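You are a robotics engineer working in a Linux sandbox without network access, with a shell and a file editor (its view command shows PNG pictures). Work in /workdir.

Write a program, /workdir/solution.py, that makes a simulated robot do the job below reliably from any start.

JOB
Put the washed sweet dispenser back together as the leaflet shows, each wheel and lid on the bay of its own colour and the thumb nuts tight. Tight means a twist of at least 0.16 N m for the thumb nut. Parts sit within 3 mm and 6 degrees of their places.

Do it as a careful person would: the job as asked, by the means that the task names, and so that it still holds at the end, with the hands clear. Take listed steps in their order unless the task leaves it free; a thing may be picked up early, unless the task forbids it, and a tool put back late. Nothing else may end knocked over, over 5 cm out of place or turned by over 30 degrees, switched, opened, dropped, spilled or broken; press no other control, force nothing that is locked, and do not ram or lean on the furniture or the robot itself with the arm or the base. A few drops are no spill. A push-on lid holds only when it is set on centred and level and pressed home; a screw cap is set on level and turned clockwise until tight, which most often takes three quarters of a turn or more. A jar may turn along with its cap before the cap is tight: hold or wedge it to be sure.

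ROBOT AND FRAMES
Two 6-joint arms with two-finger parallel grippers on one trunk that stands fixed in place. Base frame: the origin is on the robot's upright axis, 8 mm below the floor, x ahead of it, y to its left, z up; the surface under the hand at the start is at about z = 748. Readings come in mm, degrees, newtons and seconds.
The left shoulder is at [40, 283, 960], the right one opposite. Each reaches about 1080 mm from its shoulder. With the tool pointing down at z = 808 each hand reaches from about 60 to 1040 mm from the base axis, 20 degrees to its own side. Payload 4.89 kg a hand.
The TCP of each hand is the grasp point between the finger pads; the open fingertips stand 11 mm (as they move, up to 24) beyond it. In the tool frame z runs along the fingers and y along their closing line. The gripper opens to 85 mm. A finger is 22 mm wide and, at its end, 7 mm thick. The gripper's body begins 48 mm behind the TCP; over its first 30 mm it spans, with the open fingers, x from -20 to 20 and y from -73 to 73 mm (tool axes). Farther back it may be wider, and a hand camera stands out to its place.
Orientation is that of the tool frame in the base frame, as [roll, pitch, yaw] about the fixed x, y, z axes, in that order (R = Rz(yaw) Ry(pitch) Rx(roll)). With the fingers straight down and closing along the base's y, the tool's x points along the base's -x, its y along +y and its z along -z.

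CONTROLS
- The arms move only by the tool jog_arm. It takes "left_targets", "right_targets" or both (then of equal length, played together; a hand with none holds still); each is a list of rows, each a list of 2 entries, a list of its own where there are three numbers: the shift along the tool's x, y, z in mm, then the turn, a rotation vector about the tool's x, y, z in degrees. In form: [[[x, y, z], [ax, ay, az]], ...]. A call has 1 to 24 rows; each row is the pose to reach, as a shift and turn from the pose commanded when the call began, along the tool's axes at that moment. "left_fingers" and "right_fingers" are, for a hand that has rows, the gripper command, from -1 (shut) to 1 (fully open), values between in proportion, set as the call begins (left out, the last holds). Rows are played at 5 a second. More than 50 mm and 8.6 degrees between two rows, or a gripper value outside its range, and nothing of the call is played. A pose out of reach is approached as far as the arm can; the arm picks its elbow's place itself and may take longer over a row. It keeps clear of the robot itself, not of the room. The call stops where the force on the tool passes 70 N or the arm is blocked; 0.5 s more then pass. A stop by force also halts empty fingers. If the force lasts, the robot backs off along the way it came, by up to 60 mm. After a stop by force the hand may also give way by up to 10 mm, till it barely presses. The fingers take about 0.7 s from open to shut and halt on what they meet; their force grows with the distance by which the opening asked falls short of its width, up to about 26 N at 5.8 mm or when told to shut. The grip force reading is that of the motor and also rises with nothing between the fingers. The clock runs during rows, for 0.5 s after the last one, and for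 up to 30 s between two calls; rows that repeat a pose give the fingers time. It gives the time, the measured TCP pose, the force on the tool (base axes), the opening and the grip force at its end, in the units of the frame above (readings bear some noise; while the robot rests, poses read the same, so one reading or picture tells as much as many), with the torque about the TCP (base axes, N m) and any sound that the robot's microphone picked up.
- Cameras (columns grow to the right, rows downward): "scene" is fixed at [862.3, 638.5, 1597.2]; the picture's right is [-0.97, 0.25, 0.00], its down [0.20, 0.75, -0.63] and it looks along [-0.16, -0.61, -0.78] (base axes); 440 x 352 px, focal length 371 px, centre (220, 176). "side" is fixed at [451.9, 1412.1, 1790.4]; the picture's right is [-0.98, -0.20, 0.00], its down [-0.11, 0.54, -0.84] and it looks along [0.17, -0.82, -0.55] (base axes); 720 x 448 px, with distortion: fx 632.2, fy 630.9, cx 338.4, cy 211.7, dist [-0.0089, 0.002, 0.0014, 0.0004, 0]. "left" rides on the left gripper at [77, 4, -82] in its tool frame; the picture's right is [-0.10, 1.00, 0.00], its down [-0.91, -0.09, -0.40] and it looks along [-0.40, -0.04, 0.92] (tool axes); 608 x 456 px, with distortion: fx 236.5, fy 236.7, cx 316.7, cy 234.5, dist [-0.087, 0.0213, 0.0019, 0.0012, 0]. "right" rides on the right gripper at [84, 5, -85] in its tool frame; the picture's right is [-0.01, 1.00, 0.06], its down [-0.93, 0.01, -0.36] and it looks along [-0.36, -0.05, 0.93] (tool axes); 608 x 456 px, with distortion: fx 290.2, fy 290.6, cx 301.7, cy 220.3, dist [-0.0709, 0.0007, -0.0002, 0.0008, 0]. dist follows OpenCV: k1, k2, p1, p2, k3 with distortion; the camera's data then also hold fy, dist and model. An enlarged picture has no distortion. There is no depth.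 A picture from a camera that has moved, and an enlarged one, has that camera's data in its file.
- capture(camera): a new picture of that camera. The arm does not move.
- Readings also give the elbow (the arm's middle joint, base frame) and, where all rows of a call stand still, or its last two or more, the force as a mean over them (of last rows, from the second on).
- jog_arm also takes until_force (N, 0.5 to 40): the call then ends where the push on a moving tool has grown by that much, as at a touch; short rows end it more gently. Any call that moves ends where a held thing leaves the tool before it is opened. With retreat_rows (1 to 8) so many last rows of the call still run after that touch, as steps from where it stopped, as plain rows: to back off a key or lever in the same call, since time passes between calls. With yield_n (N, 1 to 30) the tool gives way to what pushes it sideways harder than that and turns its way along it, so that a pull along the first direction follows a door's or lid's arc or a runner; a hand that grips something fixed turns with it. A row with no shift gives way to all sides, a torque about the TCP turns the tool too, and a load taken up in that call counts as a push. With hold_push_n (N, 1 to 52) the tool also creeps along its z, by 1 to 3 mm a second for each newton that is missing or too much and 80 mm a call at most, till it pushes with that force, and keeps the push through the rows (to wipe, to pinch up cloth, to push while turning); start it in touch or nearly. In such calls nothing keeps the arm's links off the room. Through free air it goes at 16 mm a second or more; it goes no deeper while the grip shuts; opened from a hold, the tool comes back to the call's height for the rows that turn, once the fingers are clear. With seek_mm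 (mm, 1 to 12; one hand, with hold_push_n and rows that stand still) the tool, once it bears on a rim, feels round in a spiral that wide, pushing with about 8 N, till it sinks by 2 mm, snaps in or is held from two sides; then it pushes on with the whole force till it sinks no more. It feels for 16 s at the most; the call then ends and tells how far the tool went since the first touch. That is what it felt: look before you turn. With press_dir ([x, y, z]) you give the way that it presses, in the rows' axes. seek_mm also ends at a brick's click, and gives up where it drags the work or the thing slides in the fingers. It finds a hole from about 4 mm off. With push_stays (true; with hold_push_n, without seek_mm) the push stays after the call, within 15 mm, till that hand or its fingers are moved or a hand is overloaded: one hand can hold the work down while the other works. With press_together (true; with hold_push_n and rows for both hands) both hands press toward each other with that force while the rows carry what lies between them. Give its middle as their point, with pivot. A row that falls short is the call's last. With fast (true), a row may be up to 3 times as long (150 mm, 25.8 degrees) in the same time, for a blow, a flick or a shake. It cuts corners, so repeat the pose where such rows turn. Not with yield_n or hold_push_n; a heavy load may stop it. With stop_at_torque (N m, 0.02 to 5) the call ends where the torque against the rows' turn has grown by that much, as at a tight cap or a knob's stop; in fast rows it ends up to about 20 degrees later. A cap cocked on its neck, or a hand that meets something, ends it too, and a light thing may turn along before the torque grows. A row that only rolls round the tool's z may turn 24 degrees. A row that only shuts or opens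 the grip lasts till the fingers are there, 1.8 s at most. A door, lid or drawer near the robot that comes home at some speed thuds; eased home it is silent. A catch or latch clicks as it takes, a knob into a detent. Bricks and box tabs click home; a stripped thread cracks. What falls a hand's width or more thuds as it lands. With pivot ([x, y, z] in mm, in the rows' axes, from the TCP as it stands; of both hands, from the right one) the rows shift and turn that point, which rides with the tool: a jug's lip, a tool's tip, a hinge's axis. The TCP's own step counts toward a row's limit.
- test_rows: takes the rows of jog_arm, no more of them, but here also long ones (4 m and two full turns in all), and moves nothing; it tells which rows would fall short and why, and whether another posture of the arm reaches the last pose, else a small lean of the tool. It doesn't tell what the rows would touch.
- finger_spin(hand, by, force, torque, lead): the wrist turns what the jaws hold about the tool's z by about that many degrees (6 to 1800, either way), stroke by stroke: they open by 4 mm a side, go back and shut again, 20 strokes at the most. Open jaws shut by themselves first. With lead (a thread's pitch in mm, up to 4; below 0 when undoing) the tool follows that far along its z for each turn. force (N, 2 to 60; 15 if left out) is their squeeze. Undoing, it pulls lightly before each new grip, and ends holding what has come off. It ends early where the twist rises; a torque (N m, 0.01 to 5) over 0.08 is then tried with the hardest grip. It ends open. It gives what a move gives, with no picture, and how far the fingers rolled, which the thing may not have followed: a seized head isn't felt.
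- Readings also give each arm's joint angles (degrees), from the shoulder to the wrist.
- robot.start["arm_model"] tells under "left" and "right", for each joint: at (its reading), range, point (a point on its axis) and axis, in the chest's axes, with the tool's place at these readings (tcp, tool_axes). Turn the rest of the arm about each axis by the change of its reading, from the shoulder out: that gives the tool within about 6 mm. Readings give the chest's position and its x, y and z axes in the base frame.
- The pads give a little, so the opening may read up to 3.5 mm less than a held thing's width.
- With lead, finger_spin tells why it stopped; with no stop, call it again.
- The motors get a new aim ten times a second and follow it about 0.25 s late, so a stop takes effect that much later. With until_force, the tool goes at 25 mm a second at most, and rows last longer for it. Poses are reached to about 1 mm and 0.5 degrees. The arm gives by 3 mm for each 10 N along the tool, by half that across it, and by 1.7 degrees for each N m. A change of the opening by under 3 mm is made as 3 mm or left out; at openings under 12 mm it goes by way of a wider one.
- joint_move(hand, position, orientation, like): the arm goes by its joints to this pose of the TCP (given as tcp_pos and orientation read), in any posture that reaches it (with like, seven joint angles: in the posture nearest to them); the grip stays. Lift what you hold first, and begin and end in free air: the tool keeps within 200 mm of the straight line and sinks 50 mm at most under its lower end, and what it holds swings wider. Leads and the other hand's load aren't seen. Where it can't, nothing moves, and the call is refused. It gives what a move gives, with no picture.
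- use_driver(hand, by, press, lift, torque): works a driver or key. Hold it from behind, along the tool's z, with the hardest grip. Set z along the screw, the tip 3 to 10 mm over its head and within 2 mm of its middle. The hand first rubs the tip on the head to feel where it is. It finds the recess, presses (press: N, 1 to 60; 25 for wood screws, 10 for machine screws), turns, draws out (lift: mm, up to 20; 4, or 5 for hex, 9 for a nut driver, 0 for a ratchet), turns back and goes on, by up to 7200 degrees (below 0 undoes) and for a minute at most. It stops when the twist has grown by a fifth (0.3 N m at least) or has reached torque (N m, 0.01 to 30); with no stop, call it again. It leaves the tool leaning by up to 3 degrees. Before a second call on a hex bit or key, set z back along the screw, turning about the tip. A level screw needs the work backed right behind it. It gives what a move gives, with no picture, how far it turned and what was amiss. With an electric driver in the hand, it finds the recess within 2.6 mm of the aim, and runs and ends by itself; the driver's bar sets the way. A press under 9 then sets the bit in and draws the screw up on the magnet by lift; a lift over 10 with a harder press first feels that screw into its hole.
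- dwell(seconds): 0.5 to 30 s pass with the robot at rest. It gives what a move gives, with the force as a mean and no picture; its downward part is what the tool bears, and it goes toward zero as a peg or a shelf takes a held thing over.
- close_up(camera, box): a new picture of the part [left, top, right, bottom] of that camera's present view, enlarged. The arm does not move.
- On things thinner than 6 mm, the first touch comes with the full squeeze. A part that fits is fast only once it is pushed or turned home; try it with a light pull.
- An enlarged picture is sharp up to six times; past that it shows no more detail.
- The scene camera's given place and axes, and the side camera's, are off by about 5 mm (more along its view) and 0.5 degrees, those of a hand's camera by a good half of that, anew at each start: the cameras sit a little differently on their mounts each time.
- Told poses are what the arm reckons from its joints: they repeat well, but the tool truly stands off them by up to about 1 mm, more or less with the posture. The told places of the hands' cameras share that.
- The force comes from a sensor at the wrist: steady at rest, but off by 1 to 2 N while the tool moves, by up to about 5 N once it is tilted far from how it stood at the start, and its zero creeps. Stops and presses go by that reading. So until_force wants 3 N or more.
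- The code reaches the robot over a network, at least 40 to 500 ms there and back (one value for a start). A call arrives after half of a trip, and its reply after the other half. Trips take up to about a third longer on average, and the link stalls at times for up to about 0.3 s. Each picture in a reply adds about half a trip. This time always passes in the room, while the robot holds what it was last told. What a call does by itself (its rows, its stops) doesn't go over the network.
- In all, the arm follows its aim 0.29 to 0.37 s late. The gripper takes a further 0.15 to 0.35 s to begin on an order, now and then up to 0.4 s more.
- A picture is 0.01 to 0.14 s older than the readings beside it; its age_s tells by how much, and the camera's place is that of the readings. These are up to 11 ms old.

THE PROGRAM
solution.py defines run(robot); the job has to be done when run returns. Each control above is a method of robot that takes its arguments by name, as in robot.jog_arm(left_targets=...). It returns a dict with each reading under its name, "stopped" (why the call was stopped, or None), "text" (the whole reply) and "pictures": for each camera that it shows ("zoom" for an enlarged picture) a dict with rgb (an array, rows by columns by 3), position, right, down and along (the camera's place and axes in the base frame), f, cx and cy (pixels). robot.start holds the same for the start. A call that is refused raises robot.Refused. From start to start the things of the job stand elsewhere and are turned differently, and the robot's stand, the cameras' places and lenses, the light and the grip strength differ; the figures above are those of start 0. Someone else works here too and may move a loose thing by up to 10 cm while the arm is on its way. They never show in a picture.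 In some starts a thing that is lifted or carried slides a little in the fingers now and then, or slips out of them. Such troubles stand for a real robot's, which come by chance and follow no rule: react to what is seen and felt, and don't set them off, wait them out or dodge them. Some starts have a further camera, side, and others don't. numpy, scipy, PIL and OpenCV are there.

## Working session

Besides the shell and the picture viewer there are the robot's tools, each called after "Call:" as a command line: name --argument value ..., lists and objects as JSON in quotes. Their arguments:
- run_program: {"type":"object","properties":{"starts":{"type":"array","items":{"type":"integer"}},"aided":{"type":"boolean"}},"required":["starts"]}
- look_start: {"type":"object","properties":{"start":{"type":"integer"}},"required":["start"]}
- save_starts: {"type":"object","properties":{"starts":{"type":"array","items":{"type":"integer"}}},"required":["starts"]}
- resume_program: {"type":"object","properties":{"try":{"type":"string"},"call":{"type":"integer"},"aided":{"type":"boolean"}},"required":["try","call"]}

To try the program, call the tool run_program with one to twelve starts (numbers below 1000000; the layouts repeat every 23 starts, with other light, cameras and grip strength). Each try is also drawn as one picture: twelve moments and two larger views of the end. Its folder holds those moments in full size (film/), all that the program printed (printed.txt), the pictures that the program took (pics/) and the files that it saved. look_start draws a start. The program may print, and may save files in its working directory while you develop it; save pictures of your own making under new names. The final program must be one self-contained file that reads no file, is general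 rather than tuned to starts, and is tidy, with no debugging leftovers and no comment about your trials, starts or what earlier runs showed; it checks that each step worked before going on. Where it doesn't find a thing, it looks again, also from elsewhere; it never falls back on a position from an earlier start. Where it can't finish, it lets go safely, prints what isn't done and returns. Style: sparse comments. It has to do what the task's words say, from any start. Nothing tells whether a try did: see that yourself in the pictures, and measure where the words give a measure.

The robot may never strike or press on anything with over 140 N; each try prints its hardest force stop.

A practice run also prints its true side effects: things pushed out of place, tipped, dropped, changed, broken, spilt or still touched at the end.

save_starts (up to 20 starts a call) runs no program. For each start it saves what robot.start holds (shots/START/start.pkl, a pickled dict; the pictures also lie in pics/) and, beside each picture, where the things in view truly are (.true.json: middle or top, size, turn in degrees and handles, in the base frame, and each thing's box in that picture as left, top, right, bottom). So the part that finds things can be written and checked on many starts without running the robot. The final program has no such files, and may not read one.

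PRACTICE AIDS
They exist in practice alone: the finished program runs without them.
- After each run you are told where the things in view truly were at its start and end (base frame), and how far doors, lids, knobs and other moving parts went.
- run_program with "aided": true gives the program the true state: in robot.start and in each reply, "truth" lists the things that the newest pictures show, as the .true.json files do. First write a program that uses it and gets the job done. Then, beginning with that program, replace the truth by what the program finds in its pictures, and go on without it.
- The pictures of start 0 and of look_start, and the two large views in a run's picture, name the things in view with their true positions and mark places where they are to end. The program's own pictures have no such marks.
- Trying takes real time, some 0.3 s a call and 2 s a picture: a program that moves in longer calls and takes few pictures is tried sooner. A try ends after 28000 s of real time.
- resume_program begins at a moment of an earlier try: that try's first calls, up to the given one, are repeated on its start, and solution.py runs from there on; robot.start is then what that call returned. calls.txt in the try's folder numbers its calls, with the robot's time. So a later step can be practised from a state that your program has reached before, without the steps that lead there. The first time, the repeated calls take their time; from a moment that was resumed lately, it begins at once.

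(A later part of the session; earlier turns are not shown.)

```bash
cd /workdir && cat src/c_space.py src/d_arm.py src/e_fit.py
```

```text
# ---------------------------------------------------------------- arm and room models

UPPER_ARM, FOREARM, WRIST_OFFSET, WRIST_LINK, TOOL_LENGTH = 425.0, 392.0, 134.0, 100.0, 242.0
PAD_SLACK = 5.0  # the pads may come this much nearer to things than the rest of the hand
TIGHT, ROOMY, FAR, ARMS_APART = 6.0, 14.0, 40.0, 68.0


def fingertip(width):
    """How far the pads reach beyond the TCP."""
    return float(np.interp(width, [0, 20, 30, 47, 60, 73, 85], [24.5, 24.6, 24.2, 22.3, 19.7, 16.0, 11.0]))


def beads(start, end, radius, count, xs=(0.0,)):
    line = np.linspace(start, end, count)
    return np.concatenate([np.c_[line + [x, 0, 0], np.full(count, radius)] for x in xs])


class ArmModel:
    """Kinematics of one arm, and its shape as spheres (x, y, z, radius)."""

    def __init__(self, side, shoulder, camera_middle):
        self.sign = 1.0 if side == "right" else -1.0
        self.shoulder = shoulder
        ring = np.c_[28 * level(np.arange(0, 360, 30.0))[:, :2], np.full(12, -105.0), np.full(12, 11.0)]
        self.body = np.concatenate([
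            ring, beads([0, 0, -138], [0, 0, -262], 42, 6),
            beads([0, -16, -58], [0, 16, -58], 10, 4, (-10, 10)), beads([0, -31, -82], [0, 31, -82], 12, 5, (-9, 9)),
            beads([-51, -9, -88], [-51, 9, -88], 7, 3), beads([-46, 0, -98], [-46, 0, -112], 16, 2),
            beads([45, 0, -121], [65, 0, -112], 10, 3), beads(camera_middle - [0, 9, 0], camera_middle + [0, 9, 0], 19, 3)])

    @staticmethod
    def fingers(width, opening, slack=PAD_SLACK):
        """Spheres in the tool frame for fingers that move between width and opening."""
        tip, half = fingertip(width), opening / 2
        knuckle = fingertip(opening) - 50
        finger = np.concatenate([
            beads([0, half + 3.5, tip - 3.5], [0, half + 3.5, tip - 34], 3.5 - slack, 5, (-7.5, 0, 7.5)),
            beads([0, half + 7, tip - 13], [0, half + 7, tip - 44], 7 - slack, 5),
            beads([0, half + 20, knuckle], [0, 52 + opening / 7, knuckle - 48], 9, 6, (-6, 6)),
            beads([0, half + 8, knuckle + 3], [0, 14, -80], 7, 5, (-12, 12))])
        return np.concatenate([finger, finger * [1, -1, 1, 1]])

    def hand(self, width, opening):
        return np.concatenate([self.body, self.fingers(width, opening)])

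    def solve(self, poses):
        """For each pose: its leeway to the joints' limits, the swing, elbow and roll angles, the links' spheres."""
        axes = tool_axes(poses)
        x, z = axes[..., 0], axes[..., 2]
        wrist = poses[:, :3] - TOOL_LENGTH * z - self.shoulder
        span = np.hypot(wrist[:, 0], wrist[:, 1])
        swing = heading_of(wrist) - self.sign * np.degrees(np.arcsin(np.minimum(WRIST_OFFSET / span, 1)))
        out = level(swing)
        inward = self.sign * np.cross(UP, out)
        link = unit(self.sign * np.cross(z, inward))
        knuckle = wrist - WRIST_LINK * link
        far, high = (knuckle * out).sum(1), knuckle[:, 2]
        cosine = (far ** 2 + high ** 2 - UPPER_ARM ** 2 - FOREARM ** 2) / (2 * UPPER_ARM * FOREARM)
        bend = np.arccos(cosine.clip(-1, 1))
        lift = np.arctan2(far, high) - np.arctan2(FOREARM * np.sin(bend), UPPER_ARM + FOREARM * np.cos(bend))
        roll = np.degrees(np.arctan2((np.cross(x, link) * z).sum(1), -(link * x).sum(1)))
        elbow = UPPER_ARM * (out * np.sin(lift)[:, None] + UP * np.cos(lift)[:, None])
        bend, lift = np.degrees(bend), np.degrees(lift)
        stretch = UPPER_ARM + FOREARM - np.hypot(far, high)
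        leeway = 4 * np.min([stretch, 147 - bend, 173 - abs(roll), lift + 34, 100 - abs(swing), far - 150,
                             92 - 100 * abs((z * inward).sum(1))], 0)
        near = knuckle - 127 * inward
        segments = [(138 * inward + 0.3 * elbow, 138 * inward + elbow, 62, 7), (elbow + 140 * inward, elbow + 25 * inward, 62, 3),
                    (elbow + 7 * inward, near + 0.06 * (near - elbow), 46, 14), (near - 20 * inward, knuckle, 46, 6),
                    (knuckle - 10 * link, wrist + 10 * link, 46, 5)]
        spheres = [np.c_[a + (b - a) * t + self.shoulder, np.full(len(poses), radius)]
                   for a, b, radius, count in segments for t in np.linspace(0, 1, count)]
        return leeway, swing, bend, roll, np.stack(spheres, 1)

    def unwound(self, pose):
        """The pose with the heading that the wrist reaches without passing its stop."""
        swing = self.solve(pose[None])[1][0]
        return np.r_[pose[:3], swing + (pose[3] - swing) % 360, pose[4]]

    def winding(self, point, headings):
        swing = self.solve(np.r_[point, 0, 0][None])[1][0]
        return swing + (headings - swing) % 360

    @staticmethod
    def placed(poses, spheres):
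        centres = poses[:, None, :3] + spheres[:, :3] @ tool_axes(poses).transpose(0, 2, 1)
        return np.concatenate([centres, np.broadcast_to(spheres[:, 3:], centres.shape[:2] + (1,))], -1)


class Obstacles:
    """A floor, shapes given by their distance functions, and the other arm's spheres."""

    def __init__(self, floor):
        self.floor, self.shapes, self.balls = floor, [], None

    def post(self, top, radius):
        def distance(points):
            x, y, z = np.moveaxis(points - np.float32(top), -1, 0)
            return np.sqrt(np.maximum(np.sqrt(x * x + y * y) - float(radius), 0) ** 2 + np.maximum(z, 0) ** 2)

        self.shapes.append(distance)

    def box(self, frame, low, high, lie=UPRIGHT):
        axes = np.float32(turned(frame.yaw) @ lie.as_matrix())
        low, high = frame.scale * np.array(low), frame.scale * np.array(high)
        middle, half = np.float32(frame.origin + axes @ (low + high) / 2), np.float32((high - low) / 2)

        def distance(points):
            out = np.maximum(abs((points - middle) @ axes) - half, 0)
            return np.sqrt(np.einsum("...i,...i", out, out))

        self.shapes.append(distance)

    def gaps(self, spheres):
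        """Clearance of each set of spheres (rows) from each obstacle (columns), up to FAR."""
        spheres = spheres.astype(np.float32)
        centres, radii = spheres[..., :3], spheres[..., 3]
        middles = centres.mean(1)
        bounds = (np.linalg.norm(centres - middles[:, None], axis=-1) + radii).max(1)
        gaps = np.full((len(spheres), len(self.shapes) + 2), FAR)
        gaps[:, 0] = (centres[..., 2] - self.floor - radii).min(1)
        for column, distance in enumerate(self.shapes, 2):
            near = distance(middles) < bounds + FAR
            if near.any():
                away = distance(centres[near])
                gaps[near, column] = (away - radii[near] - 9 * (away == 0)).min(1)
        big = spheres[:, spheres[0, :, 3] > 15]
        if self.balls is not None and big.size:
            apart = np.linalg.norm(big[:, :, None, :3] - self.balls[:, :3].astype(np.float32), axis=-1)
            gaps[:, 1] = (apart - big[:, :, None, 3] - self.balls[:, 3]).min((1, 2))
        return gaps


def survey_poses(model, obstacles, poses, hand):
    """Clearances of poses from the floor, each obstacle, the arm itself and the end of its reach; the elbow and roll angles."""
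    leeway, _, bend, roll, links = model.solve(poses)
    gaps = np.full((len(poses), len(obstacles.shapes) + 4), -99.0)
    ok = leeway > -20
    if ok.any():
        held, links = model.placed(poses[ok], hand), links[ok]
        big = held[:, (hand[:, 3] > 15) & (hand[:, 2] > -150)]
        own = np.linalg.norm(big[:, :, None, :3] - links[:, None, :24, :3], axis=-1) - big[:, :, None, 3] - links[:, None, :24, 3]
        gaps[ok] = np.c_[np.minimum(obstacles.gaps(links), obstacles.gaps(held)), own.min((1, 2)) - 15, leeway[ok]]
    return gaps, bend, roll


def pose_costs(model, obstacles, poses, hand, rise=0.0, least=TIGHT):
    """How awkward each pose is, with a straight rise above it; inf where it can't be taken."""
    cost = np.zeros(len(poses))
    for height in {0.0, rise}:
        alive = np.isfinite(cost)
        if alive.any():
            gaps, bend, roll = survey_poses(model, obstacles, raised(poses[alive], height), hand)
            more = ((np.maximum(least + 12 - gaps, 0) ** 2).sum(1) / 40 + np.maximum(32 - bend, 0) ** 2 / 90
                    + np.maximum(abs(roll) - 150, 0) / 20)
            cost[alive] += np.where(gaps.min(1) >= least, more, np.inf)
    return cost


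def pose_gap(a, b):
    """Roughly how far the hand's parts travel between two poses."""
    d = a - b
    return np.linalg.norm(d[..., :3], axis=-1) + 2.5 * np.hypot(d[..., 3], d[..., 4])


class Router:
    """Finds a free way between two poses, as legs: each a row of poses with their clearances."""

    def __init__(self, model, obstacles, hand, start, goal):
        self.model, self.obstacles, self.hand = model, obstacles, hand
        self.ends = [model.unwound(start), model.unwound(goal)]
        self.end_gaps = survey_poses(model, obstacles, np.array(self.ends), hand)[0]

    def probe(self, a, b):
        """The leg from a to b, and how many of its poses are free; near its ends the way may be as narrow as they are."""
        poses = np.linspace(a, b, int(pose_gap(a, b) / 8) + 2)
        gaps = survey_poses(self.model, self.obstacles, poses, self.hand)[0]
        needed = np.minimum(*(gap + 0.12 * pose_gap(poses, end)[:, None] for end, gap in zip(self.ends, self.end_gaps)))
        free = (gaps >= np.minimum(needed, ROOMY) - 1).all(1)
        return (poses, gaps[:, 1:].min(1)), np.argmin(np.r_[free, False])

    def shortest(self, stops):
        nodes = np.array(self.ends + stops)
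        lengths = pose_gap(nodes[:, None], nodes[None]) + 15
        queue, done = [(0.0, 0.0, 0, 0)], {}
        while queue and 1 not in done:
            _, so_far, node, before = heapq.heappop(queue)
            if node not in done:
                leg, free = self.probe(nodes[before], nodes[node])
                if free == len(leg[0]):
                    done[node] = done[before] + [leg] if node else []
                    for other in set(range(len(nodes))) - set(done):
                        total = so_far + lengths[node, other]
                        heapq.heappush(queue, (total + lengths[other, 1], total, other, node))
        return done.get(1)

    def explore(self, rng, allowed):
        """Stops along a way, from two random trees that grow toward each other."""
        start, goal = self.ends
        trees = [[[start]], [[goal]]]
        heights = min(start[2], goal[2]), max(start[2], goal[2], self.obstacles.floor + 300) + 40
        for turn in range(500):
            spread = np.array([60, 60, 0, 20, 5]) * (1 + turn / 200)
            target = start + np.clip(rng.uniform(-0.3, 1.3), 0, 1) * (goal - start) + spread * rng.normal(size=5)
            target[2], target[4] = rng.uniform(*heights), target[4] * min(rng.uniform(0, 2), 1)
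            for second, tree in enumerate(trees[::(-1) ** turn] if allowed(target) or turn > 250 else ()):
                branch = min(tree, key=lambda branch: pose_gap(branch[-1], target))
                (poses, _), free = self.probe(branch[-1], target)
                if free < min(5, len(poses)):
                    break
                target = poses[-1 if free == len(poses) else free - 3]
                tree.append(branch + [target])
                if second and free == len(poses):
                    way = np.array(trees[0][-1] + trees[1][-1][-2::-1])
                    return list(way[1:-1]) + list((way[1:] + way[:-1]) / 2)
        return []

    def route(self, rng, allowed):
        if (self.end_gaps[1, 1:] < 0).any():
            raise Trouble("there is no room for the arm")
        stops = [raised(end, up) + back * np.r_[unit(self.model.shoulder[:2] - end[:2]), 0, 0, 0] for end in self.ends
                 for up, back in ((50, 0), (120, 0), (220, 0), (70, 50), (160, 90), (260, 160))]
        stops += [np.r_[stop[:4], 15 * np.sign(stop[4])] for stop in stops if abs(stop[4]) > 28 and stop[2] > self.obstacles.floor + 200]
        stops = list(filter(allowed, stops))
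        legs = self.shortest(stops)
        for _ in range(2):
            legs = legs or self.shortest(stops + self.explore(rng, allowed))
        if not legs:
            raise Trouble("there is no free way for the arm")
        return legs


# ---------------------------------------------------------------- moving an arm

class Arm:
    def __init__(self, robot, side):
        self.robot, self.side = robot, side
        self.read(robot.start)
        picture = robot.start["pictures"][side]
        self.lens = {key: value for key, value in picture.items() if key != "rgb"}
        self.mount = {key: self.axes.T @ picture[key] for key in ("right", "down", "along")}
        self.eye = self.axes.T @ (picture["position"] - self.position)
        shoulder = robot.start["chest position"] + np.array(robot.start["arm_model"][side]["point"][0])
        self.model = ArmModel(side, shoulder, self.eye - 13.5 * self.mount["along"])
        self.slip, self.base = np.zeros(6), None
        self.grasp, self.held_width, self.clear_z = None, 0.0, USUAL_TABLE_Z + 345

    def read(self, reply):
        self.position, angles, self.force, self.torque, self.width = (
            np.array(reply[f"{self.side}_{name}"], float)[()]
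            for name in ("tcp_pos", "orientation", "contact_force", "wrist_torque", "width"))
        self.axes = Rotation.from_euler("xyz", angles, degrees=True).as_matrix()
        tilt = np.degrees(np.arctan2(self.axes[2, 0], -self.axes[2, 2]))
        self.pose = np.r_[self.position, heading_of(self.axes[:, 1]) + 90, tilt]
        self.stopped = reply.get("stopped") or ("out of reach" if "out of reach" in reply.get("text", "") else "")
        if "left the tool" in self.stopped:
            self.grasp = None

    def hold(self, part):
        """Notes where the part sits in the tool frame."""
        self.grasp = replace(part, foot=(part.foot - self.position) @ self.axes, yaw=0.0,
                             lie=Rotation.from_matrix(self.axes.T @ part.axes))
        self.held_width = self.width

    def held(self):
        axes = self.axes @ self.grasp.axes
        yaw = heading_of(axes[:, 0])
        return replace(self.grasp, foot=self.position + self.axes @ self.grasp.foot, yaw=yaw,
                       lie=Rotation.from_matrix(turned(yaw).T @ axes))

    def shape(self):
        hand = self.model.hand(self.width, self.width)
        if self.grasp is None:
            return hand
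        load = outline_points(self.grasp, self.base.scale)
        return np.concatenate([hand, np.c_[load, np.zeros(len(load))]])

    def spheres(self, pose):
        return np.concatenate([self.model.solve(pose[None])[4][0], self.model.placed(pose[None], self.shape())[0]])

    def play(self, poses, opening=None, **options):
        """Runs through the poses; true if nothing stopped the arm."""
        if opening is not None:
            options[f"{self.side}_fingers"] = float(np.clip(opening / 42.5 - 1, -1, 1))
        for first in range(0, len(poses), 24):
            batch = np.array(poses[first:first + 24])
            shifts = (batch[:, :3] - self.position) @ self.axes
            turns = Rotation.from_matrix(self.axes.T @ tool_axes(batch)).as_rotvec(degrees=True)
            options[f"{self.side}_targets"] = np.stack([shifts, turns], 1).round(3).tolist()
            self.read(self.robot.jog_arm(**options))
            if self.stopped:
                return False
        return True

    def line(self, *goals, step=20.0, rest=0, **options):
        rows = [np.r_[self.position, goals[0][3] + wrap(self.pose[3] - goals[0][3]), self.pose[4]]]
        for goal in goals:
            way = goal - rows[-1]
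            count = int(max(np.linalg.norm(way[:3]) / step, np.hypot(*way[3:]) / min(7.0, step / 3))) + 1
            rows.extend(np.linspace(rows[-1], goal, count + 1)[1:])
        return self.play(rows[1:] + rows[-1:] * rest, **options)

    def rise(self):
        """Goes straight up to the height at which the last journey ended."""
        if self.clear_z - self.position[2] > 3:
            self.line(raised(self.pose, self.clear_z - self.position[2]), step=15)

    def settle(self, goal, within=0.3):
        for _ in range(3):
            if np.linalg.norm(self.position - goal[:3]) > within or np.hypot(*wrap(self.pose[3:] - goal[3:])) > within:
                self.line(goal, step=10.0, rest=2)

    def follow(self, legs, opening=None):
        """Travels a planned way, slowly at its corners and near things."""
        rows = []
        for poses, gaps in legs:
            length = max(np.linalg.norm((poses[-1] - poses[0])[:3]), 6 * np.hypot(*(poses[-1] - poses[0])[3:]), 1.0)
            done = 0.0
            while done < length:
                ahead = gaps[int(done / length * (len(gaps) - 1)):][:6]
                done += min(32.0, 10 + max(ahead.min(), 0), 20 + 0.6 * done, 14 + 0.5 * (length - done))
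                rows.append(poses[0] + (poses[-1] - poses[0]) * min(done / length, 1))
            rows.append(poses[-1])
        if not self.play(rows + rows[-1:], opening):
            raise Trouble(f"the {self.side} arm was stopped: {self.stopped}")

    def fingers(self, opening):
        self.play([self.pose] * 4, opening)
        for _ in range(4):
            before = self.width
            if abs(before - opening) < 2:
                break
            self.play([self.pose])
            if abs(self.width - before) < 0.5:
                break

    def view(self):
        """What the hand's camera would see from here."""
        axes = {key: self.axes @ axis for key, axis in self.mount.items()}
        return View(dict(self.lens, position=self.position + self.axes @ self.eye, **axes), self.slip)

    def zoom(self, point, radius):
        """An enlarged picture of the ball round a point."""
        view = self.view()
        half = self.lens["f"] * radius / ((point - view.origin) @ view.axes[:, 2])
        size = np.minimum(np.array([4 / 3, 1]) * max(half, 38), np.array(HAND_PICTURE) / 2)
        middle = np.clip(view.project(point), size, HAND_PICTURE - size)
        box = np.r_[middle - size, middle + size].round().astype(int).tolist()
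        view = View(self.robot.close_up(camera=self.side, box=box)["pictures"]["zoom"], self.slip)
        view.hidden = np.zeros(view.rgb.shape[:2], np.uint8)
        for *centre, size in self.model.placed(self.pose[None], self.model.fingers(self.width, self.width, 0))[0]:
            pixel = view.project(np.array(centre)).round().astype(int).tolist()
            cv2.circle(view.hidden, pixel, int(1.2 * (size + 1) / view.pixel_size(centre)), 1, -1)
        return view

    def aimed(self, point, distance, stances):
        """Poses at the given headings and tilts from which the camera sees the point past the fingers."""
        poses = np.c_[np.zeros((len(stances), 3)), stances]
        sight = unit(self.mount["along"] - 0.16 * self.mount["down"])
        axes = tool_axes(poses)
        poses[:, :3] = point - axes @ (self.eye + distance * sight)
        return poses, axes @ sight


# ---------------------------------------------------------------- fitting outlines to edges

TINTS = {"red": (1, -0.5, -0.5), "yellow": (0.5, 0.5, -1), "green": (-0.5, 1, -0.5)}


def circle(centre, radius, count):
    """Edge samples: points, and directions along the edge with the inside on their left."""
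    out = level(np.arange(count) * 360.0 / count)
    return np.stack([centre + radius * out, np.cross(UP, out)])


def polygon(corners, step, closed=True):
    corners = np.array(corners, float)
    sides = []
    for a, b in list(zip(corners, np.roll(corners, -1, 0)))[:None if closed else -1]:
        count = max(2, int(np.linalg.norm(b - a) / step))
        points = a + (b - a) * (0.08 + 0.84 * (np.arange(count)[:, None] + 0.5) / count)
        sides.append(np.stack([points, np.broadcast_to(unit(b - a), points.shape)]))
    return np.concatenate(sides, 1)


def in_picture(view, points, along):
    """Pixels of edge samples, and the normals that point to their outside."""
    uv = view.project(points)
    run = unit(view.project(points + 0.5 * along) - uv)
    return uv, np.stack([-run[..., 1], run[..., 0]], -1)


def nearest_edges(view, uv, normal, reach, tint=None):
    """The strongest step within reach of each pixel; with a tint, the step out of that colour."""
    offsets = np.arange(-reach - 1.5, reach + 1.6, 0.5)
    run = np.stack([normal[:, 1], -normal[:, 0]], -1)
    profile = 0
    for aside in (-1.0, 0.0, 1.0):
        spots = ((uv + aside * run)[:, None] + offsets[:, None] * normal[:, None]).astype(np.float32)
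        profile = profile + cv2.remap(view.smooth, spots[..., 0], spots[..., 1], cv2.INTER_LINEAR) / 3
    steps = profile[:, :-4] - profile[:, 4:]
    strength = np.linalg.norm(steps, axis=-1)
    if tint is not None:
        strength = np.where(tint.any(1)[:, None], np.einsum("nsc,nc->ns", steps, tint), strength)
    rows = np.arange(len(uv))
    best = np.argmax((strength * (1 - 0.5 * (offsets[2:-2] / (reach + 1)) ** 2))[:, 1:-1], 1) + 1
    before, peak, after = (strength[rows, best + k] for k in (-1, 0, 1))
    shift = offsets[best + 2] + 0.25 * ((after - before) / np.maximum(2 * peak - before - after, 1e-6)).clip(-2, 2)
    found = (peak > 2.5 + 0.02 * profile.mean((1, 2))) & (peak > 0.97 * np.maximum(before, after))
    return uv + shift[:, None] * normal, found & view.shows(uv, reach + 2)


def fit_edges(views, outline, start, spread, reaches):
    """Adjusts parameters till outline(x), for each view (pixels, normals, tints), lies on edges.

    Gives them with the share of the samples in view that found their edge.
    """
    x = np.array(start, float)
    for reach in reaches:
        drawn = outline(x)
        matches = [nearest_edges(view, *line[:2], reach, line[2]) for view, line in zip(views, drawn)]

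        def misses(trial):
            return np.concatenate([((now[0] - edge) * line[1]).sum(1)[found]
                                   for now, line, (edge, found) in zip(outline(trial), drawn, matches)] + [(trial - start) / spread])

        result = least_squares(misses, x, loss="cauchy", f_scale=max(0.4, reach / 4), x_scale=spread, max_nfev=12)
        x = result.x
    shown = sum(view.shows(line[0], reach + 2).sum() for view, line in zip(views, drawn))
    return x, (abs(result.fun[:-len(x)]) < 1.0).sum() / max(shown, 0.5 * sum(len(line[0]) for line in drawn))


def dispenser_edges(eye, colours, whole):
    """Edge samples and their tints, as seen from eye in the dispenser's frame."""
    edges, tints = [], []

    def add(samples, tint=(0, 0, 0)):
        edges.append(samples)
        tints.extend([tint] * samples.shape[1])

    for bay, colour in enumerate(colours):
        y = bay_y(bay)
        ring = circle(np.array([0, y, RING_TOP]), RING_RADIUS, 48)
        wall_shows = (unit(eye - ring[0]) * np.cross(ring[1], UP)).sum(1) > 0.08
        add(ring[:, ~wall_shows], TINTS[colour])
        if whole:
            aside = ROD_RADIUS * unit(np.cross(UP, eye - [ROD_X, y, 0]))
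            for side in (-1, 1):
                add(polygon(np.array([[ROD_X, y, BLOCK_TOP], [ROD_X, y, ROD_TOP - 8]]) + side * aside, 8, False))
    if whole:
        add(polygon([[x, y, BLOCK_TOP] for x, y in ((BLOCK_FRONT, -BLOCK_END), (BLOCK_BACK, -BLOCK_END),
                                                    (BLOCK_BACK, BLOCK_END), (BLOCK_FRONT, BLOCK_END))], 9))
    return np.concatenate(edges, 1), np.array(tints, float)


def rings_in_all(views, table_z):
    """The frame and colours of the row of rings that suits all views, at whatever height that takes."""
    def agreement(guess):
        frame, colours = guess
        rings = frame.at([circle(np.array([0, bay_y(colours.index(colour)), RING_TOP - 3]), RING_RADIUS - 2, 24)[0] for colour in COLOURS])
        return sum(np.trace((np.array(colourness(rgb)) * seen).sum(2)) for rgb, seen in (view.sample(rings) for view in views))

    guesses = []
    for view in views:
        _, frame, colours = find_rings(view, table_z)
        for more in np.arange(-0.12, 0.12, 0.004) if frame else ():
            ray = frame.origin + RING_TOP * UP - view.origin
            guesses.append((Frame(frame.origin + more * ray, frame.yaw, frame.scale * (1 + more)), colours))
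    if not guesses:
        raise Trouble("the dispenser was not found")
    return max(guesses, key=agreement)


def calibrate(views, base, colours):
    """The dispenser's frame and the hand camera's slip that explain all views together."""
    x, share = np.r_[base.origin, base.yaw, base.scale, np.zeros(6)], 0.0
    spread = np.array([30, 30, 30, 10, 0.1, 3, 3, 3, 0.4, 0.4, 0.4])
    for whole, reaches in ((False, (22, 14, 8, 4)), (True, (4, 3, 2))):
        models = [dispenser_edges(Frame(x[:3], x[3], x[4]).local(view.origin), colours, whole) for view in views]

        def outline(trial):
            frame = Frame(trial[:3], trial[3], trial[4])
            return [(*in_picture(View(view.picture, trial[5:]), frame.at(points), along @ turned(frame.yaw).T), tints)
                    for view, ((points, along), tints) in zip(views, models)]

        x, share = fit_edges(views, outline, x, spread, reaches)
    return Frame(x[:3], x[3], x[4]), x[5:], share
```

```bash
cd /workdir && cat src/f_parts.py
```

```text
# ---------------------------------------------------------------- seeing the parts

# Sections (radius, z) of the round parts; the nut's rim has twelve flats.
SECTIONS = {
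    "cup": [(0, 0), (20.4, 0), (23.85, 36), (20.6, 36), (18.3, 4), (0, 4)],
    "wheel": [(8.2, 0), (30.7, 0), (30.7, 19.1), (8.2, 19.1), (5, 14.3), (5, 4.8)],
    "hopper": [(8.2, 0), (30.2, 0), (30.2, 90.3), (28, 90.3), (26.8, 5.3), (5, 5.3)],
    "lid": [(8.2, 0), (23.7, 0), (25.7, 2), (25.7, 7.3), (30.7, 7.3), (30.7, 16.9), (14.8, 24.3), (5, 24.3), (5, 3.2)],
    "nut": [(5.8, 0), (9.6, 0), (9.6, 5.3), (15.4, 5.3), (15.4, 17.1), (4.4, 17.1), (4.4, 1.3)],
}
POCKET_CIRCLE, POCKET_RADIUS = 18.55, 6.7
# The spout is two prisms along y: (outline in x and z, half width).
SPOUT = [([(21.5, 0), (24.5, 0), (24.5, 33.8), (21.5, 33.8)], 16.35),
         ([(-13, 0), (21.5, 0), (21.5, 31.7), (1.9, 31.7), (-13, 18.9)], 10.9)]
SPOUT_PLATE = 21.5
SPOUT_BITES = [(-2.0, 19.0, 22.4, 0), (5.75, 11.0, 37.5, 90)]  # across and along: x, z, width, heading
FACES = {"wheel": (27.5, 19), "lid": (23, 20.5), "nut": (10, 17), "spout": (7, 28), "cup": (22, 36), "hopper": (18, 5)}
ON_TABLE = np.eye(6)[[0, 1, 5]]
# How else a part can rest: turned about its own axis, then tipped about y.
RESTS = {"cup": [(0, 85.5), (0, 180)], "wheel": [(0, 90)], "spout": [(0, 90), (99, 90), (-99, 90), (0, 186), (0, 221)]}
LIES = {kind: [UPRIGHT, *Rotation.from_euler("zy", RESTS.get(kind, [(0, 90), (0, 180)]), degrees=True)] for kind in STEPS}


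def sides(outline):
    return zip(outline, outline[1:] + outline[:1])


def within(outline, x, z):
    crossings = [((z0 > z) != (z1 > z)) & (x < x0 + (x1 - x0) * (z - z0) / (z1 - z0))
                 for (x0, z0), (x1, z1) in sides(outline) if z0 != z1]
    return np.logical_xor.reduce(crossings)


def inside(kind, points):
    x, y, z = np.moveaxis(points, -1, 0)
    if kind == "spout":
        return np.any([(abs(y) < half) & within(outline, x, z) for outline, half in SPOUT], 0)
    return within(SECTIONS[kind], np.hypot(x, y) + 0.05, z)


@lru_cache(maxsize=None)
def creases(kind, step):
    """Samples of a part's sharp edges, in its own frame."""
    def rim(centre, radius):
        if kind == "nut" and radius > 10:
            return polygon(centre + radius / np.cos(np.radians(15)) * level(np.arange(15, 360, 30.0)), step)
        return circle(centre, radius, max(8, int(6 * radius / step)))

    if kind == "spout":
        edges = [polygon([(x, y, z) for x, z in outline], step) for outline, half in SPOUT for y in (-half, half)]
        edges += [polygon([(x, -half, z), (x, half, z)], step, False) for outline, half in SPOUT for x, z in outline]
    else:
        edges = [rim(z * UP, radius) for radius, z in SECTIONS[kind] if radius]
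    if kind == "wheel":
        edges += [rim(POCKET_CIRCLE * out + z * UP, POCKET_RADIUS)
                  for out in level(np.arange(0, 360, 120.0)) for z in (0, KINDS[kind].height)]
    return np.concatenate(edges, 1)


def outline_points(part, scale):
    return part.foot + scale * creases(part.kind, 12.0)[0] @ part.axes.T


def spread(part, scale):
    return np.linalg.norm((outline_points(part, scale) - part.middle(scale))[:, :2], axis=1).max()


def resting(part, spot, scale):
    """The part, turned as it is, on the table with its middle over a spot."""
    under = np.r_[part.middle(scale)[:2], outline_points(part, scale)[:, 2].min()]
    return replace(part, foot=part.foot + spot - under)


def looks_alike(part):
    """The turn after which a part looks the same."""
    return 360 if abs(part.axes[2, 2]) < 0.5 else {"spout": 360, "wheel": 120, "nut": 30}.get(part.kind, 1e-6)


def proven(part):
    return part.score / KINDS[part.kind].proof


def spun(part, turn, scale):
    return part.moved(np.r_[0, 0, 0, 0, 0, turn], scale)


def part_edges(part, eye, scale, step):
    """Samples of the edges that show from eye, in the part's own frame."""
    eye = (eye - part.foot) @ part.axes / scale
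    edges = [creases(part.kind, step)]
    for (r0, z0), (r1, z1) in sides(SECTIONS.get(part.kind, [])):
        if z1 > z0 and part.kind != "nut":
            grazing = (r0 + (r1 - r0) * (eye[2] - z0) / (z1 - z0)) / (np.hypot(*eye[:2]) + 1e-6)
            if abs(grazing) < 0.9:
                edges += [polygon([r0 * out + z0 * UP, r1 * out + z1 * UP], step, False)
                          for out in level(heading_of(eye) + np.degrees(np.arccos(grazing)) * np.array([-1, 1]))]
    points, along = edges = np.concatenate(edges, 1)
    sight = unit(eye - points)
    shown = abs((sight * along).sum(1)) < 0.97
    if part.kind != "hopper":
        shown &= ~inside(part.kind, points + np.r_[0.6, 1.5:66:1.5][:, None, None] * sight).any(0)
    return scale * edges[:, shown]


def edge_support(view, part, scale, shifts=np.zeros((1, 3)), blur=0.0):
    """How well the picture's edges follow those of the part at each shift, from 0 to 1."""
    points, along = part_edges(part, view.origin, scale, 2.0 if blur < 1 else 5.0) @ part.axes.T
    _, normal = in_picture(view, part.foot + points, along)
    uv = view.project((part.foot + shifts)[:, None] + points)
    shown = view.shows(uv)
    col, row = np.moveaxis(np.where(shown[..., None], uv + 0.5, 0).astype(int), -1, 0)
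    found = view.grain(max(blur / view.pixel_size(part.middle(scale)), 0.5))[row, col]
    a, b = normal.T
    match = (found[..., 0] * (a * a - b * b) + found[..., 1] * 2 * a * b) * shown
    return match.sum(-1) / np.maximum(shown.sum(-1), 0.75 * len(points))


def fit_part(view, part, scale, freedoms=ON_TABLE, reach=2.0):
    """The part moved along freedoms (rows of a shift and a turn) till its outline lies on edges."""
    edges = part_edges(part, view.origin, scale, 2.0)

    def outline(x):
        trial = part.moved(x @ freedoms, scale)
        points, along = edges @ trial.axes.T
        return [(*in_picture(view, trial.foot + points, along), None)]

    pixel = view.pixel_size(part.middle(scale))
    reaches = [max(round(share * reach / pixel), 2) for share in (1, 0.6, 0.3)]
    x, _ = fit_edges([view], outline, np.zeros(len(freedoms)), np.full(len(freedoms), 5.0), reaches)
    fitted = part.moved(x @ freedoms, scale)
    return replace(fitted, score=edge_support(view, fitted, scale)[0])


def face_colours(view, part, scale, shifts=np.zeros((1, 3))):
    """How red, yellow, green, dark and glaring the part's face is at each shift."""
    radius, z = FACES[part.kind]
    face = scale * circle(z * UP, radius, 8)[0] @ part.axes.T
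    rgb, seen = view.sample((part.foot + shifts)[:, None] + face)
    dark = rgb.max(-1) < 0.85 * np.median(view.rgb[::8, ::8, 2])
    return (np.stack([*colourness(rgb), dark, rgb[..., 0] > 205], -1) * seen[..., None]).sum(1) / np.maximum(seen.sum(1), 1)[:, None]


def colour_suits(kind, colours):
    strongest = colours[:, :3].max(1)
    return {"spout": (colours[:, 3] > 0.6) & (strongest < 0.3), "nut": colours[:, 1] + colours[:, 4] > 0.3,
            "wheel": strongest > 0.25, "lid": strongest > 0.25}.get(kind, strongest < 0.4)


def coloured(view, part, scale):
    if part.kind not in ("wheel", "lid"):
        return part
    rgb, seen = view.sample(part.middle(scale) + scale * circle(0 * UP, 27, 16)[:1] @ part.axes.T)
    r, g, b = rgb[seen].sum(0)
    hue = np.degrees(np.arctan2(np.sqrt(3) * (g - b), 2 * r - g - b))
    return replace(part, colour=COLOURS[np.argmin(abs(wrap(hue - HUES)))])


def settle_on(view, part, scale, reach, turns=None):
    """The best place and yaw for the part within reach of where it is taken to be."""
    shifts = grid(*[np.arange(-reach, reach + 0.1, 1.5)] * 2, [0])
    trials = [spun(part, turn, scale) for turn in turns or np.arange(0, looks_alike(part), 5 if part.fallen else 10)]
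    support = np.array([edge_support(view, trial, scale, shifts, 1.0) for trial in trials])
    starts = [replace(trials[turn], foot=trials[turn].foot + shifts[np.argmax(support[turn])])
              for turn in np.argsort(-support.max(1))[:10 if part.fallen else 1]]
    return max((fit_part(view, start, scale, reach=1.5) for start in starts), key=lambda found: found.score)


def sightings(view, kind, scale, spots):
    """The likeliest upright parts of a kind that the picture shows at some of the spots."""
    spots = spots[view.shows(view.project(spots))]
    support = np.zeros(len(spots))
    cells = (spots[:, :2] // 120) @ [1, 1000]
    for cell in np.unique(cells):
        members = np.flatnonzero(cells == cell)
        centre = spots[members].mean(0)
        for yaw in np.arange(0, looks_alike(Part(kind, centre)), 20):
            part = Part(kind, centre, yaw)
            here = members[colour_suits(kind, face_colours(view, part, scale, spots[members] - centre))]
            if len(here):
                support[here] = np.maximum(support[here], edge_support(view, part, scale, spots[here] - centre, 1.5))
    found = []
    while len(found) < 6 and support.max(initial=0) > 0.07:
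        spot = spots[np.argmax(support)]
        support[np.linalg.norm(spots - spot, axis=1) < 25] = 0
        found.append(coloured(view, settle_on(view, Part(kind, spot), scale, 3.0), scale))
    return found


def distinct(found, scale):
    """The sightings that are proven and don't overlap a better one; the top of a lid looks like a nut."""
    kept = []
    for part in sorted(found, key=lambda part: (part.kind == "nut", KINDS[part.kind].proof - part.score)):
        if proven(part) > 1 and not any(overlap(part, other, scale) for other in kept):
            kept.append(part)
    return kept


def unexplained(view, parts, scale):
    """The sightings that don't borrow their edges from a better one."""
    kept = []
    for part in parts:
        if edge_support(view, part, scale)[0] > 0.85 * KINDS[part.kind].proof:
            kept.append(part)
            if part.kind != "hopper":
                view.hide(outline_points(part, scale))
    return kept


def same(part, other):
    return part.kind == other.kind and part.fallen == other.fallen and np.linalg.norm(part.foot - other.foot) < 6


def overlap(part, other, scale):
    apart = np.linalg.norm((part.middle(scale) - other.middle(scale))[:2])
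    return apart < 0.6 * scale * (KINDS[part.kind].radius + KINDS[other.kind].radius)


def find_in_hand(view, part, scale, axes):
    """The held part after any slide along the pads and turn between them."""
    x, y, z = axes.T
    slides = grid(*[np.arange(-12, 12.1, 1.0)] * 2)
    turns = np.arange(-24, 24.1, 3.0)
    trials = [part.moved(np.r_[0, 0, 0, turn * y], scale) for turn in turns]
    support = np.array([edge_support(view, trial, scale, slides @ [x, z], 0.7) for trial in trials])
    support *= 1 - 0.012 * np.hypot(np.linalg.norm(slides, axis=1), turns[:, None] / 2)
    turn, slide = np.unravel_index(np.argmax(support), support.shape)
    freedoms = np.array([np.r_[x, 0, 0, 0], np.r_[z, 0, 0, 0], np.r_[0, 0, 0, y], np.r_[0.3 * y, 0, 0, 0]])
    unmoved = fit_part(view, part, scale, freedoms, 1.5)
    slid = fit_part(view, replace(trials[turn], foot=trials[turn].foot + slides[slide] @ [x, z]), scale, freedoms, 1.5)
    best = slid if slid.score > 1.1 * unmoved.score else unmoved
    return replace(best, foot=best.foot - ((best.foot - part.foot) @ y) * y)
```

```bash
cd /workdir && cat src/g_bench.py
```

```text
# ---------------------------------------------------------------- the bench

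# Where the hands look on the mat (x, y), and from how far, in each round of a search.
SURVEYS = [((-185, 90), (-260, -60, 150, 360), 470), ((-240, -50, 160), (-290, -150, 50, 270), 420),
           ((-200, -20, 200), (-320, -190, 0, 200, 420), 380)]


class Bench:
    """What is known of the room, and the ways to move and look about in it."""

    def __init__(self, robot):
        self.robot, self.rng = robot, np.random.default_rng(0)
        self.arms = [Arm(robot, side) for side in ("right", "left")]
        self.base = self.mat = self.leaflet = self.busy = None
        self.parts, self.doubts, self.clutter, self.room_views = [], [], [], []
        self.colours, self.tight, self.surveyed = COLOURS, set(), False

    def locate(self):
        """A first, rough idea of where the dispenser and the mat are."""
        views = [View(self.robot.capture(camera=camera)["pictures"][camera]) for camera in ("scene", "left", "right")]
        _, base, colours = max((find_rings(view, USUAL_TABLE_Z) for view in views), key=lambda found: found[0])
        if base is None:
            for arm in self.arms:
                arm.line(arm.pose + [0, -40 * arm.model.sign, 25, 0, 0], until_force=8)
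            raise Trouble("the dispenser is not in view")
        self.base, self.colours = face_front(views, base, colours)
        self.mat = find_mat(views, self.base)

    @property
    def table(self):
        return self.base.origin[2]

    @property
    def scale(self):
        return self.base.scale

    def by_nearness(self):
        return sorted(self.arms, key=lambda arm: np.linalg.norm(arm.model.shoulder - self.mat.at([0, 80, 0])))

    def other(self, arm):
        return self.arms[arm is self.arms[0]]

    def obstacles(self, arm, *without, parked=False):
        """The room with the other arm, as it stands or once it is parked."""
        room, other = self.room(arm, *without), self.other(arm)
        room.balls = other.spheres(self.berth(other) if parked else other.pose) + [0, 0, 0, ARMS_APART]
        return room

    def room(self, arm, *without):
        room = Obstacles(self.table)
        room.box(Frame(arm.model.shoulder * [1, 0, 1], 0.0), (-300, -650, -1000), (150, 650, -140))
        room.box(self.mat, (MAT_HALF[0] + 110, -1500, -800), (1200, 1500, 1500))
        room.box(self.mat, (-500, -1500, -800), (800, -950, 1500))
        room.box(self.mat, (70, 470, 0), (500, 1500, 300))
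        if not self.surveyed:
            room.box(self.mat, (-330, -400, 0), (500, 1500, 270))
            room.box(self.mat, (200, -400, 0), (500, 1500, 310))
            return room
        for low, high in self.clutter:
            room.box(self.mat, low, high)
        side = LEAFLET_HALF_WIDTH + 5
        room.box(self.leaflet, (-4, -side, -20), (110, side, LEAFLET_SLANT + 10), Rotation.from_euler("y", LEAFLET_LEAN, degrees=True))
        base = arm.base or self.base
        room.box(base, (-34, -BLOCK_END - 2, 0), (BLOCK_FRONT, BLOCK_END + 2, RING_TOP))
        room.box(base, (BLOCK_FRONT, -BLOCK_END, 0), (BLOCK_BACK, BLOCK_END, BLOCK_TOP))
        for y in map(bay_y, range(3)):
            room.box(base, (RAIL_FRONT, y - RAIL_SIDE, 38), (BLOCK_FRONT, y + RAIL_SIDE, RAIL_TOP))
            room.post(base.at([ROD_X, y, ROD_TOP]), ROD_RADIUS)
        for part in self.parts:
            kind = KINDS[part.kind]
            if part in without:
                continue
            if part.kind == "spout" or part.fallen:
                corners = part.lie.apply(creases(part.kind, 12.0)[0])
                room.box(Frame(part.foot, part.yaw, base.scale), corners.min(0), corners.max(0))
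            else:
                room.post(part.foot + kind.height * base.scale * UP, kind.radius * base.scale)
        return room

    def travel(self, arm, goal, opening=None):
        """Goes to a pose, higher than any loose part stands, and with a load over the mat."""
        def allowed(pose):
            return arm.grasp is None or (abs(self.mat.local(pose[:3])[:2]) < MAT_HALF - 40).all()

        hand = arm.shape() if opening is None else np.concatenate([arm.shape(), arm.model.hand(opening, opening)])
        room = self.obstacles(arm)
        room.floor += KINDS["hopper"].height * self.scale - TIGHT
        arm.clear_z = 0.0
        arm.follow(Router(arm.model, room, hand, arm.pose, goal).route(self.rng, allowed), opening)
        arm.clear_z = goal[2]

    def berth(self, arm):
        x, y, z = grid(np.arange(270, 451, 30.0), arm.model.shoulder[1] * np.arange(0.7, 1.4, 0.1), [self.table + 470]).T
        poses = np.c_[x, y, z, np.full(len(x), 180.0), np.zeros(len(x))]
        cost = pose_costs(arm.model, self.room(arm, *self.parts), poses, arm.model.hand(85, 85), least=25)
        return poses[np.argmin(cost + (x - abs(y)) / 100)]

    def park(self, arm):
        if np.linalg.norm(arm.position - self.berth(arm)[:3]) > 10:
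            self.travel(arm, self.berth(arm))

    def take_turn(self, arm):
        """Gets the other arm out of the way."""
        self.park(self.other(arm))
        self.busy = arm

    def outlooks(self, arm, point, distance, room):
        """Poses with a view of the point, their lines of sight and their costs."""
        poses, sights = arm.aimed(point, distance, grid(np.arange(0, 360, 20.0), np.arange(-35, 66, 10.0)))
        cost = pose_costs(arm.model, room, poses, arm.shape(), least=ROOMY + 4)
        keep = np.isfinite(cost) & (sights[:, 2] < -0.55)
        return poses[keep], sights[keep], cost[keep]

    def calibrate(self, arm):
        centre, room = self.base.at([35, 0, 70]), self.obstacles(arm)
        found = [self.outlooks(arm, centre, distance, room) for distance in (330, 400, 480)]
        poses, sights, cost = (np.concatenate(column) for column in zip(*found))
        poses = np.concatenate([poses + np.c_[aside * tool_axes(poses)[..., 1], 0 * poses[:, :2]] for aside in (-170, 0, 170)])
        axes = tool_axes(poses)
        eyes = poses[:, :3] + axes @ arm.eye
        local = unit(self.base.local(eyes) - [0, 0, PLATE_TOP])
        usable = (pose_costs(arm.model, room, poses, arm.shape(), least=ROOMY + 4) < 6) & (local[:, 0] < 0.2) & (local[:, 2] > 0.68)
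        usable &= self.rng.random(len(poses)) < 0.8  # so that a second attempt looks from elsewhere
        poses, axes, eyes = poses[usable], axes[usable], eyes[usable]
        if len(poses) < 10:
            raise Trouble(f"the {arm.side} hand has no view of the dispenser")
        # Each view tells of the dispenser's place, the camera's shift and the scale; take those that tell most.
        effects = np.concatenate([np.broadcast_to(np.eye(3), axes.shape), -axes, (eyes - centre)[..., None] / 400], -1)
        lessons, known, chosen = effects.transpose(0, 2, 1) @ effects, 0.01 * np.eye(7), []
        for _ in range(6):
            best = np.argmin(np.trace(np.linalg.inv(known + lessons), axis1=1, axis2=2))
            known = known + lessons[best]
            chosen.append(arm.model.unwound(poses[best]))
        views = []
        for pose in sorted(chosen, key=lambda pose: pose[3], reverse=chosen[0][3] < 0):
            self.travel(arm, pose)
            views.append(arm.zoom(centre, 150))
        base = self.base
        if not self.surveyed:
            base, colours = rings_in_all(views, self.table)
            if abs(wrap(base.yaw - self.base.yaw)) > 90:
                base, colours = replace(base, yaw=base.yaw + 180), colours[::-1]
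            self.colours = colours
        base, slip, share = calibrate(views, base, self.colours)
        if share < 0.68:
            raise Trouble("the dispenser was not found")
        arm.base, arm.slip = base, slip
        if not self.surveyed:
            self.base = base
            self.mat.origin[2] = self.table
            self.room_views += [View(view.picture, slip, view.hidden) for view in views]

    def look_down(self, arm, point, distance, radius, sight=-UP):
        """A picture of the point, as nearly along a line of sight as the arm gets."""
        poses, sights, cost = self.outlooks(arm, point, distance, self.obstacles(arm))
        if not len(poses):
            return None
        poses = np.array([arm.model.unwound(pose) for pose in poses])
        cost = cost / 3 + 25 * (1 - sights @ unit(sight)) + pose_gap(poses, arm.model.unwound(arm.pose)) / 300
        self.travel(arm, poses[np.argmin(cost)])
        return arm.zoom(point, radius)

    def in_the_open(self, points):
        x, y, _ = np.moveaxis(self.base.local(points), -1, 0)
        free = (x < -44) | (x > BLOCK_BACK + 10) | (abs(y) > BLOCK_END + 10)
        x, y, _ = np.moveaxis(self.leaflet.local(points), -1, 0)
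        return free & ((x < -10) | (abs(y) > LEAFLET_HALF_WIDTH + 10))

    def vacant(self, points):
        return np.all([np.linalg.norm((points - part.middle(self.scale))[..., :2], axis=-1) > spread(part, self.scale) + 6
                       for part in self.parts], 0) & self.in_the_open(points)

    def patches(self, views):
        """The middles of the patches of mat that something else than the known parts covers, the plainest first."""
        points = floor_points(self.mat, *(np.arange(6 - half, half - 5, 3.0) for half in MAT_HALF), 10.0)
        cover = cv2.morphologyEx(bare_mat(views, self.base, points).clip(0), cv2.MORPH_BLACKHAT, np.uint8(band(39, 3, 0, 40) > 0))
        covered = np.uint8((cover > 0.18) & self.vacant(points))
        count, labels = cv2.connectedComponents(cv2.morphologyEx(covered, cv2.MORPH_OPEN, np.ones((3, 3), np.uint8)))
        patches = sorted((labels == label for label in range(1, count)), key=lambda patch: -(cover[patch] ** 2).sum())
        return [points[patch].mean(0) - 10 * UP for patch in patches if patch.sum() > 14]

    def examine(self, arm, spot, kinds):
        """What part is at a spot and how it lies, judged from above and from both its ends."""
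        spot, scale = np.r_[spot[:2], self.table], self.scale
        view = self.look_down(arm, spot + 20 * UP, 280, 95)
        found = [coloured(view, settle_on(view, resting(Part(kind, spot, lie=lie), spot, scale), scale, 21), scale)
                 for kind in kinds for lie in LIES[kind] if view]
        others = [part for part in self.parts if np.linalg.norm((part.middle(scale) - spot)[:2]) > 10]
        found = [part for part in found if not any(overlap(part, other, scale) for other in others)]
        best = max(found, key=proven, default=None)
        if best is None or proven(best) < 0.5:
            return []
        found += [spun(part, 180, scale) for part in found if looks_alike(part) == 360]
        views = [view] + [self.look_down(arm, best.middle(scale), 240, 70, end * level(best.yaw) - UP) for end in (-1, 1)]
        for part in found:
            part.score = np.mean([fit_part(view, part, scale).score for view in views if view])
        found = [part for part in found if proven(part) > 0.7]
        return sorted(found, key=lambda part: KINDS[part.kind].proof - part.score)[:1]

    def spot(self, view, near=None):
        """The sure and all sightings of loose parts in a view: on the mat and just beside it, or only near a point."""
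        spots = self.mat.at(grid(np.arange(-300, 300, 3.0), np.arange(-360, 470, 3.0), [0]))
        if near is not None:
            spots = spots[np.linalg.norm(spots - near, axis=1) < 170]
        view.hide(self.base.at(grid([-34, BLOCK_BACK], [-BLOCK_END, BLOCK_END], [0])))
        view.hide(self.base.at(grid([BLOCK_FRONT, BLOCK_BACK], [-BLOCK_END, BLOCK_END], [BLOCK_TOP])))
        for part in self.parts:
            if part.bay is not None:
                view.hide(outline_points(part, self.scale))
        spots = spots[self.in_the_open(spots)]
        found = [part for kind in STEPS if self.open_bays(kind) for part in sightings(view, kind, self.scale, spots)]
        return unexplained(view, distinct(found, self.scale), self.scale), found

    def check_around(self, arm, point):
        for seen in self.spot(arm.zoom(point, 170), point)[0]:
            if not any(overlap(seen, known, self.scale) for known in self.parts + self.doubts):
                self.doubts.append(seen)
                raise Trouble(f"a {seen.kind} has been moved")

    def seated(self, arm, kind, bay):
        """The part that has dropped into its seat, if one has."""
        seat = seat_of(kind, bay, arm.base)
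        views = [self.look_down(arm, seat.middle(self.scale), 280, 80, level(self.base.yaw + side) - UP) for side in (-35, 35)]
        found = [coloured(view, settle_on(view, seat, self.scale, 1.5), self.scale) for view in views if view]
        return [part for part in found[:1] if min(map(proven, found)) > 0.8 and part.colour in (None, self.colours[bay])]

    def open_bays(self, kind):
        return [bay for bay in range(3) if not any(part.kind == kind and part.bay == bay for part in self.parts)]

    def take_stock(self, checked, found):
        """Takes the checked parts, then the best sightings, as the loose ones; gives the kinds that are missing."""
        wanted = [(kind, self.colours[bay] if kind in ("wheel", "lid") else None) for kind in STEPS for bay in self.open_bays(kind)]
        self.parts = [part for part in self.parts if part.bay is not None]
        for part in checked + distinct(found, self.scale):
            if (part.kind, part.colour) in wanted and not any(overlap(part, other, self.scale) for other in self.parts):
                wanted.remove((part.kind, part.colour))
                self.parts.append(part)
        return {kind for kind, _ in wanted}

    def survey(self):
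        """Finds all loose parts afresh, looking again from other places while any is missing."""
        if not any(arm.base for arm in self.arms):
            self.locate()
        arms, before, found, checked = self.by_nearness(), list(self.parts), [], []
        for arm in arms[::-1]:
            if arm.base is None:
                self.take_turn(arm)
                self.calibrate(arm)
        for round_, (xs, ys, distance) in enumerate(SURVEYS):
            arm, views = arms[round_ % 2], []
            self.take_turn(arm)
            for row, x in enumerate(xs):
                views += [self.look_down(arm, self.mat.at([x, y, 0]), distance, 185) for y in ys[::(-1) ** row]]
            views = [view for view in views if view]
            if not self.surveyed:
                self.mat = find_mat(views, self.base)
                self.leaflet = find_leaflet(views + self.room_views, self.mat)
            sure, faint = (sum(column, []) for column in zip(*map(self.spot, views)))
            found += sure
            missing = self.take_stock(checked, found)
            if round_ == 0:
                self.clutter, self.surveyed = find_clutter(views, self.mat, self.parts), True
            for part in self.parts if before else ():
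                if not any(same(part, known) for known in before + checked):
                    checked += self.examine(arm, part.foot, missing | {part.kind})
                    found = [seen for seen in found if round_ or not overlap(seen, part, self.scale)]
            missing = self.take_stock(checked, found)
            leads = before + sorted((part for part in faint if 0.6 < proven(part)), key=proven, reverse=True)
            leads = [part.middle(self.scale) for part in leads if part.kind in missing and self.vacant(part.middle(self.scale))]
            for spot in leads[:1] + self.patches(views)[:3 + 2 * len(missing)] + leads[1:8]:
                if missing and self.vacant(spot):
                    checked += self.examine(arm, spot, missing)
                    missing = self.take_stock(checked, found)
            due = next((kind for kind in STEPS if self.open_bays(kind)), None)
            if due in missing and round_ == 0:
                self.parts += [part for bay in self.open_bays(due) for part in self.seated(arm, due, bay)]
            if not self.take_stock(checked, found):
                return
```

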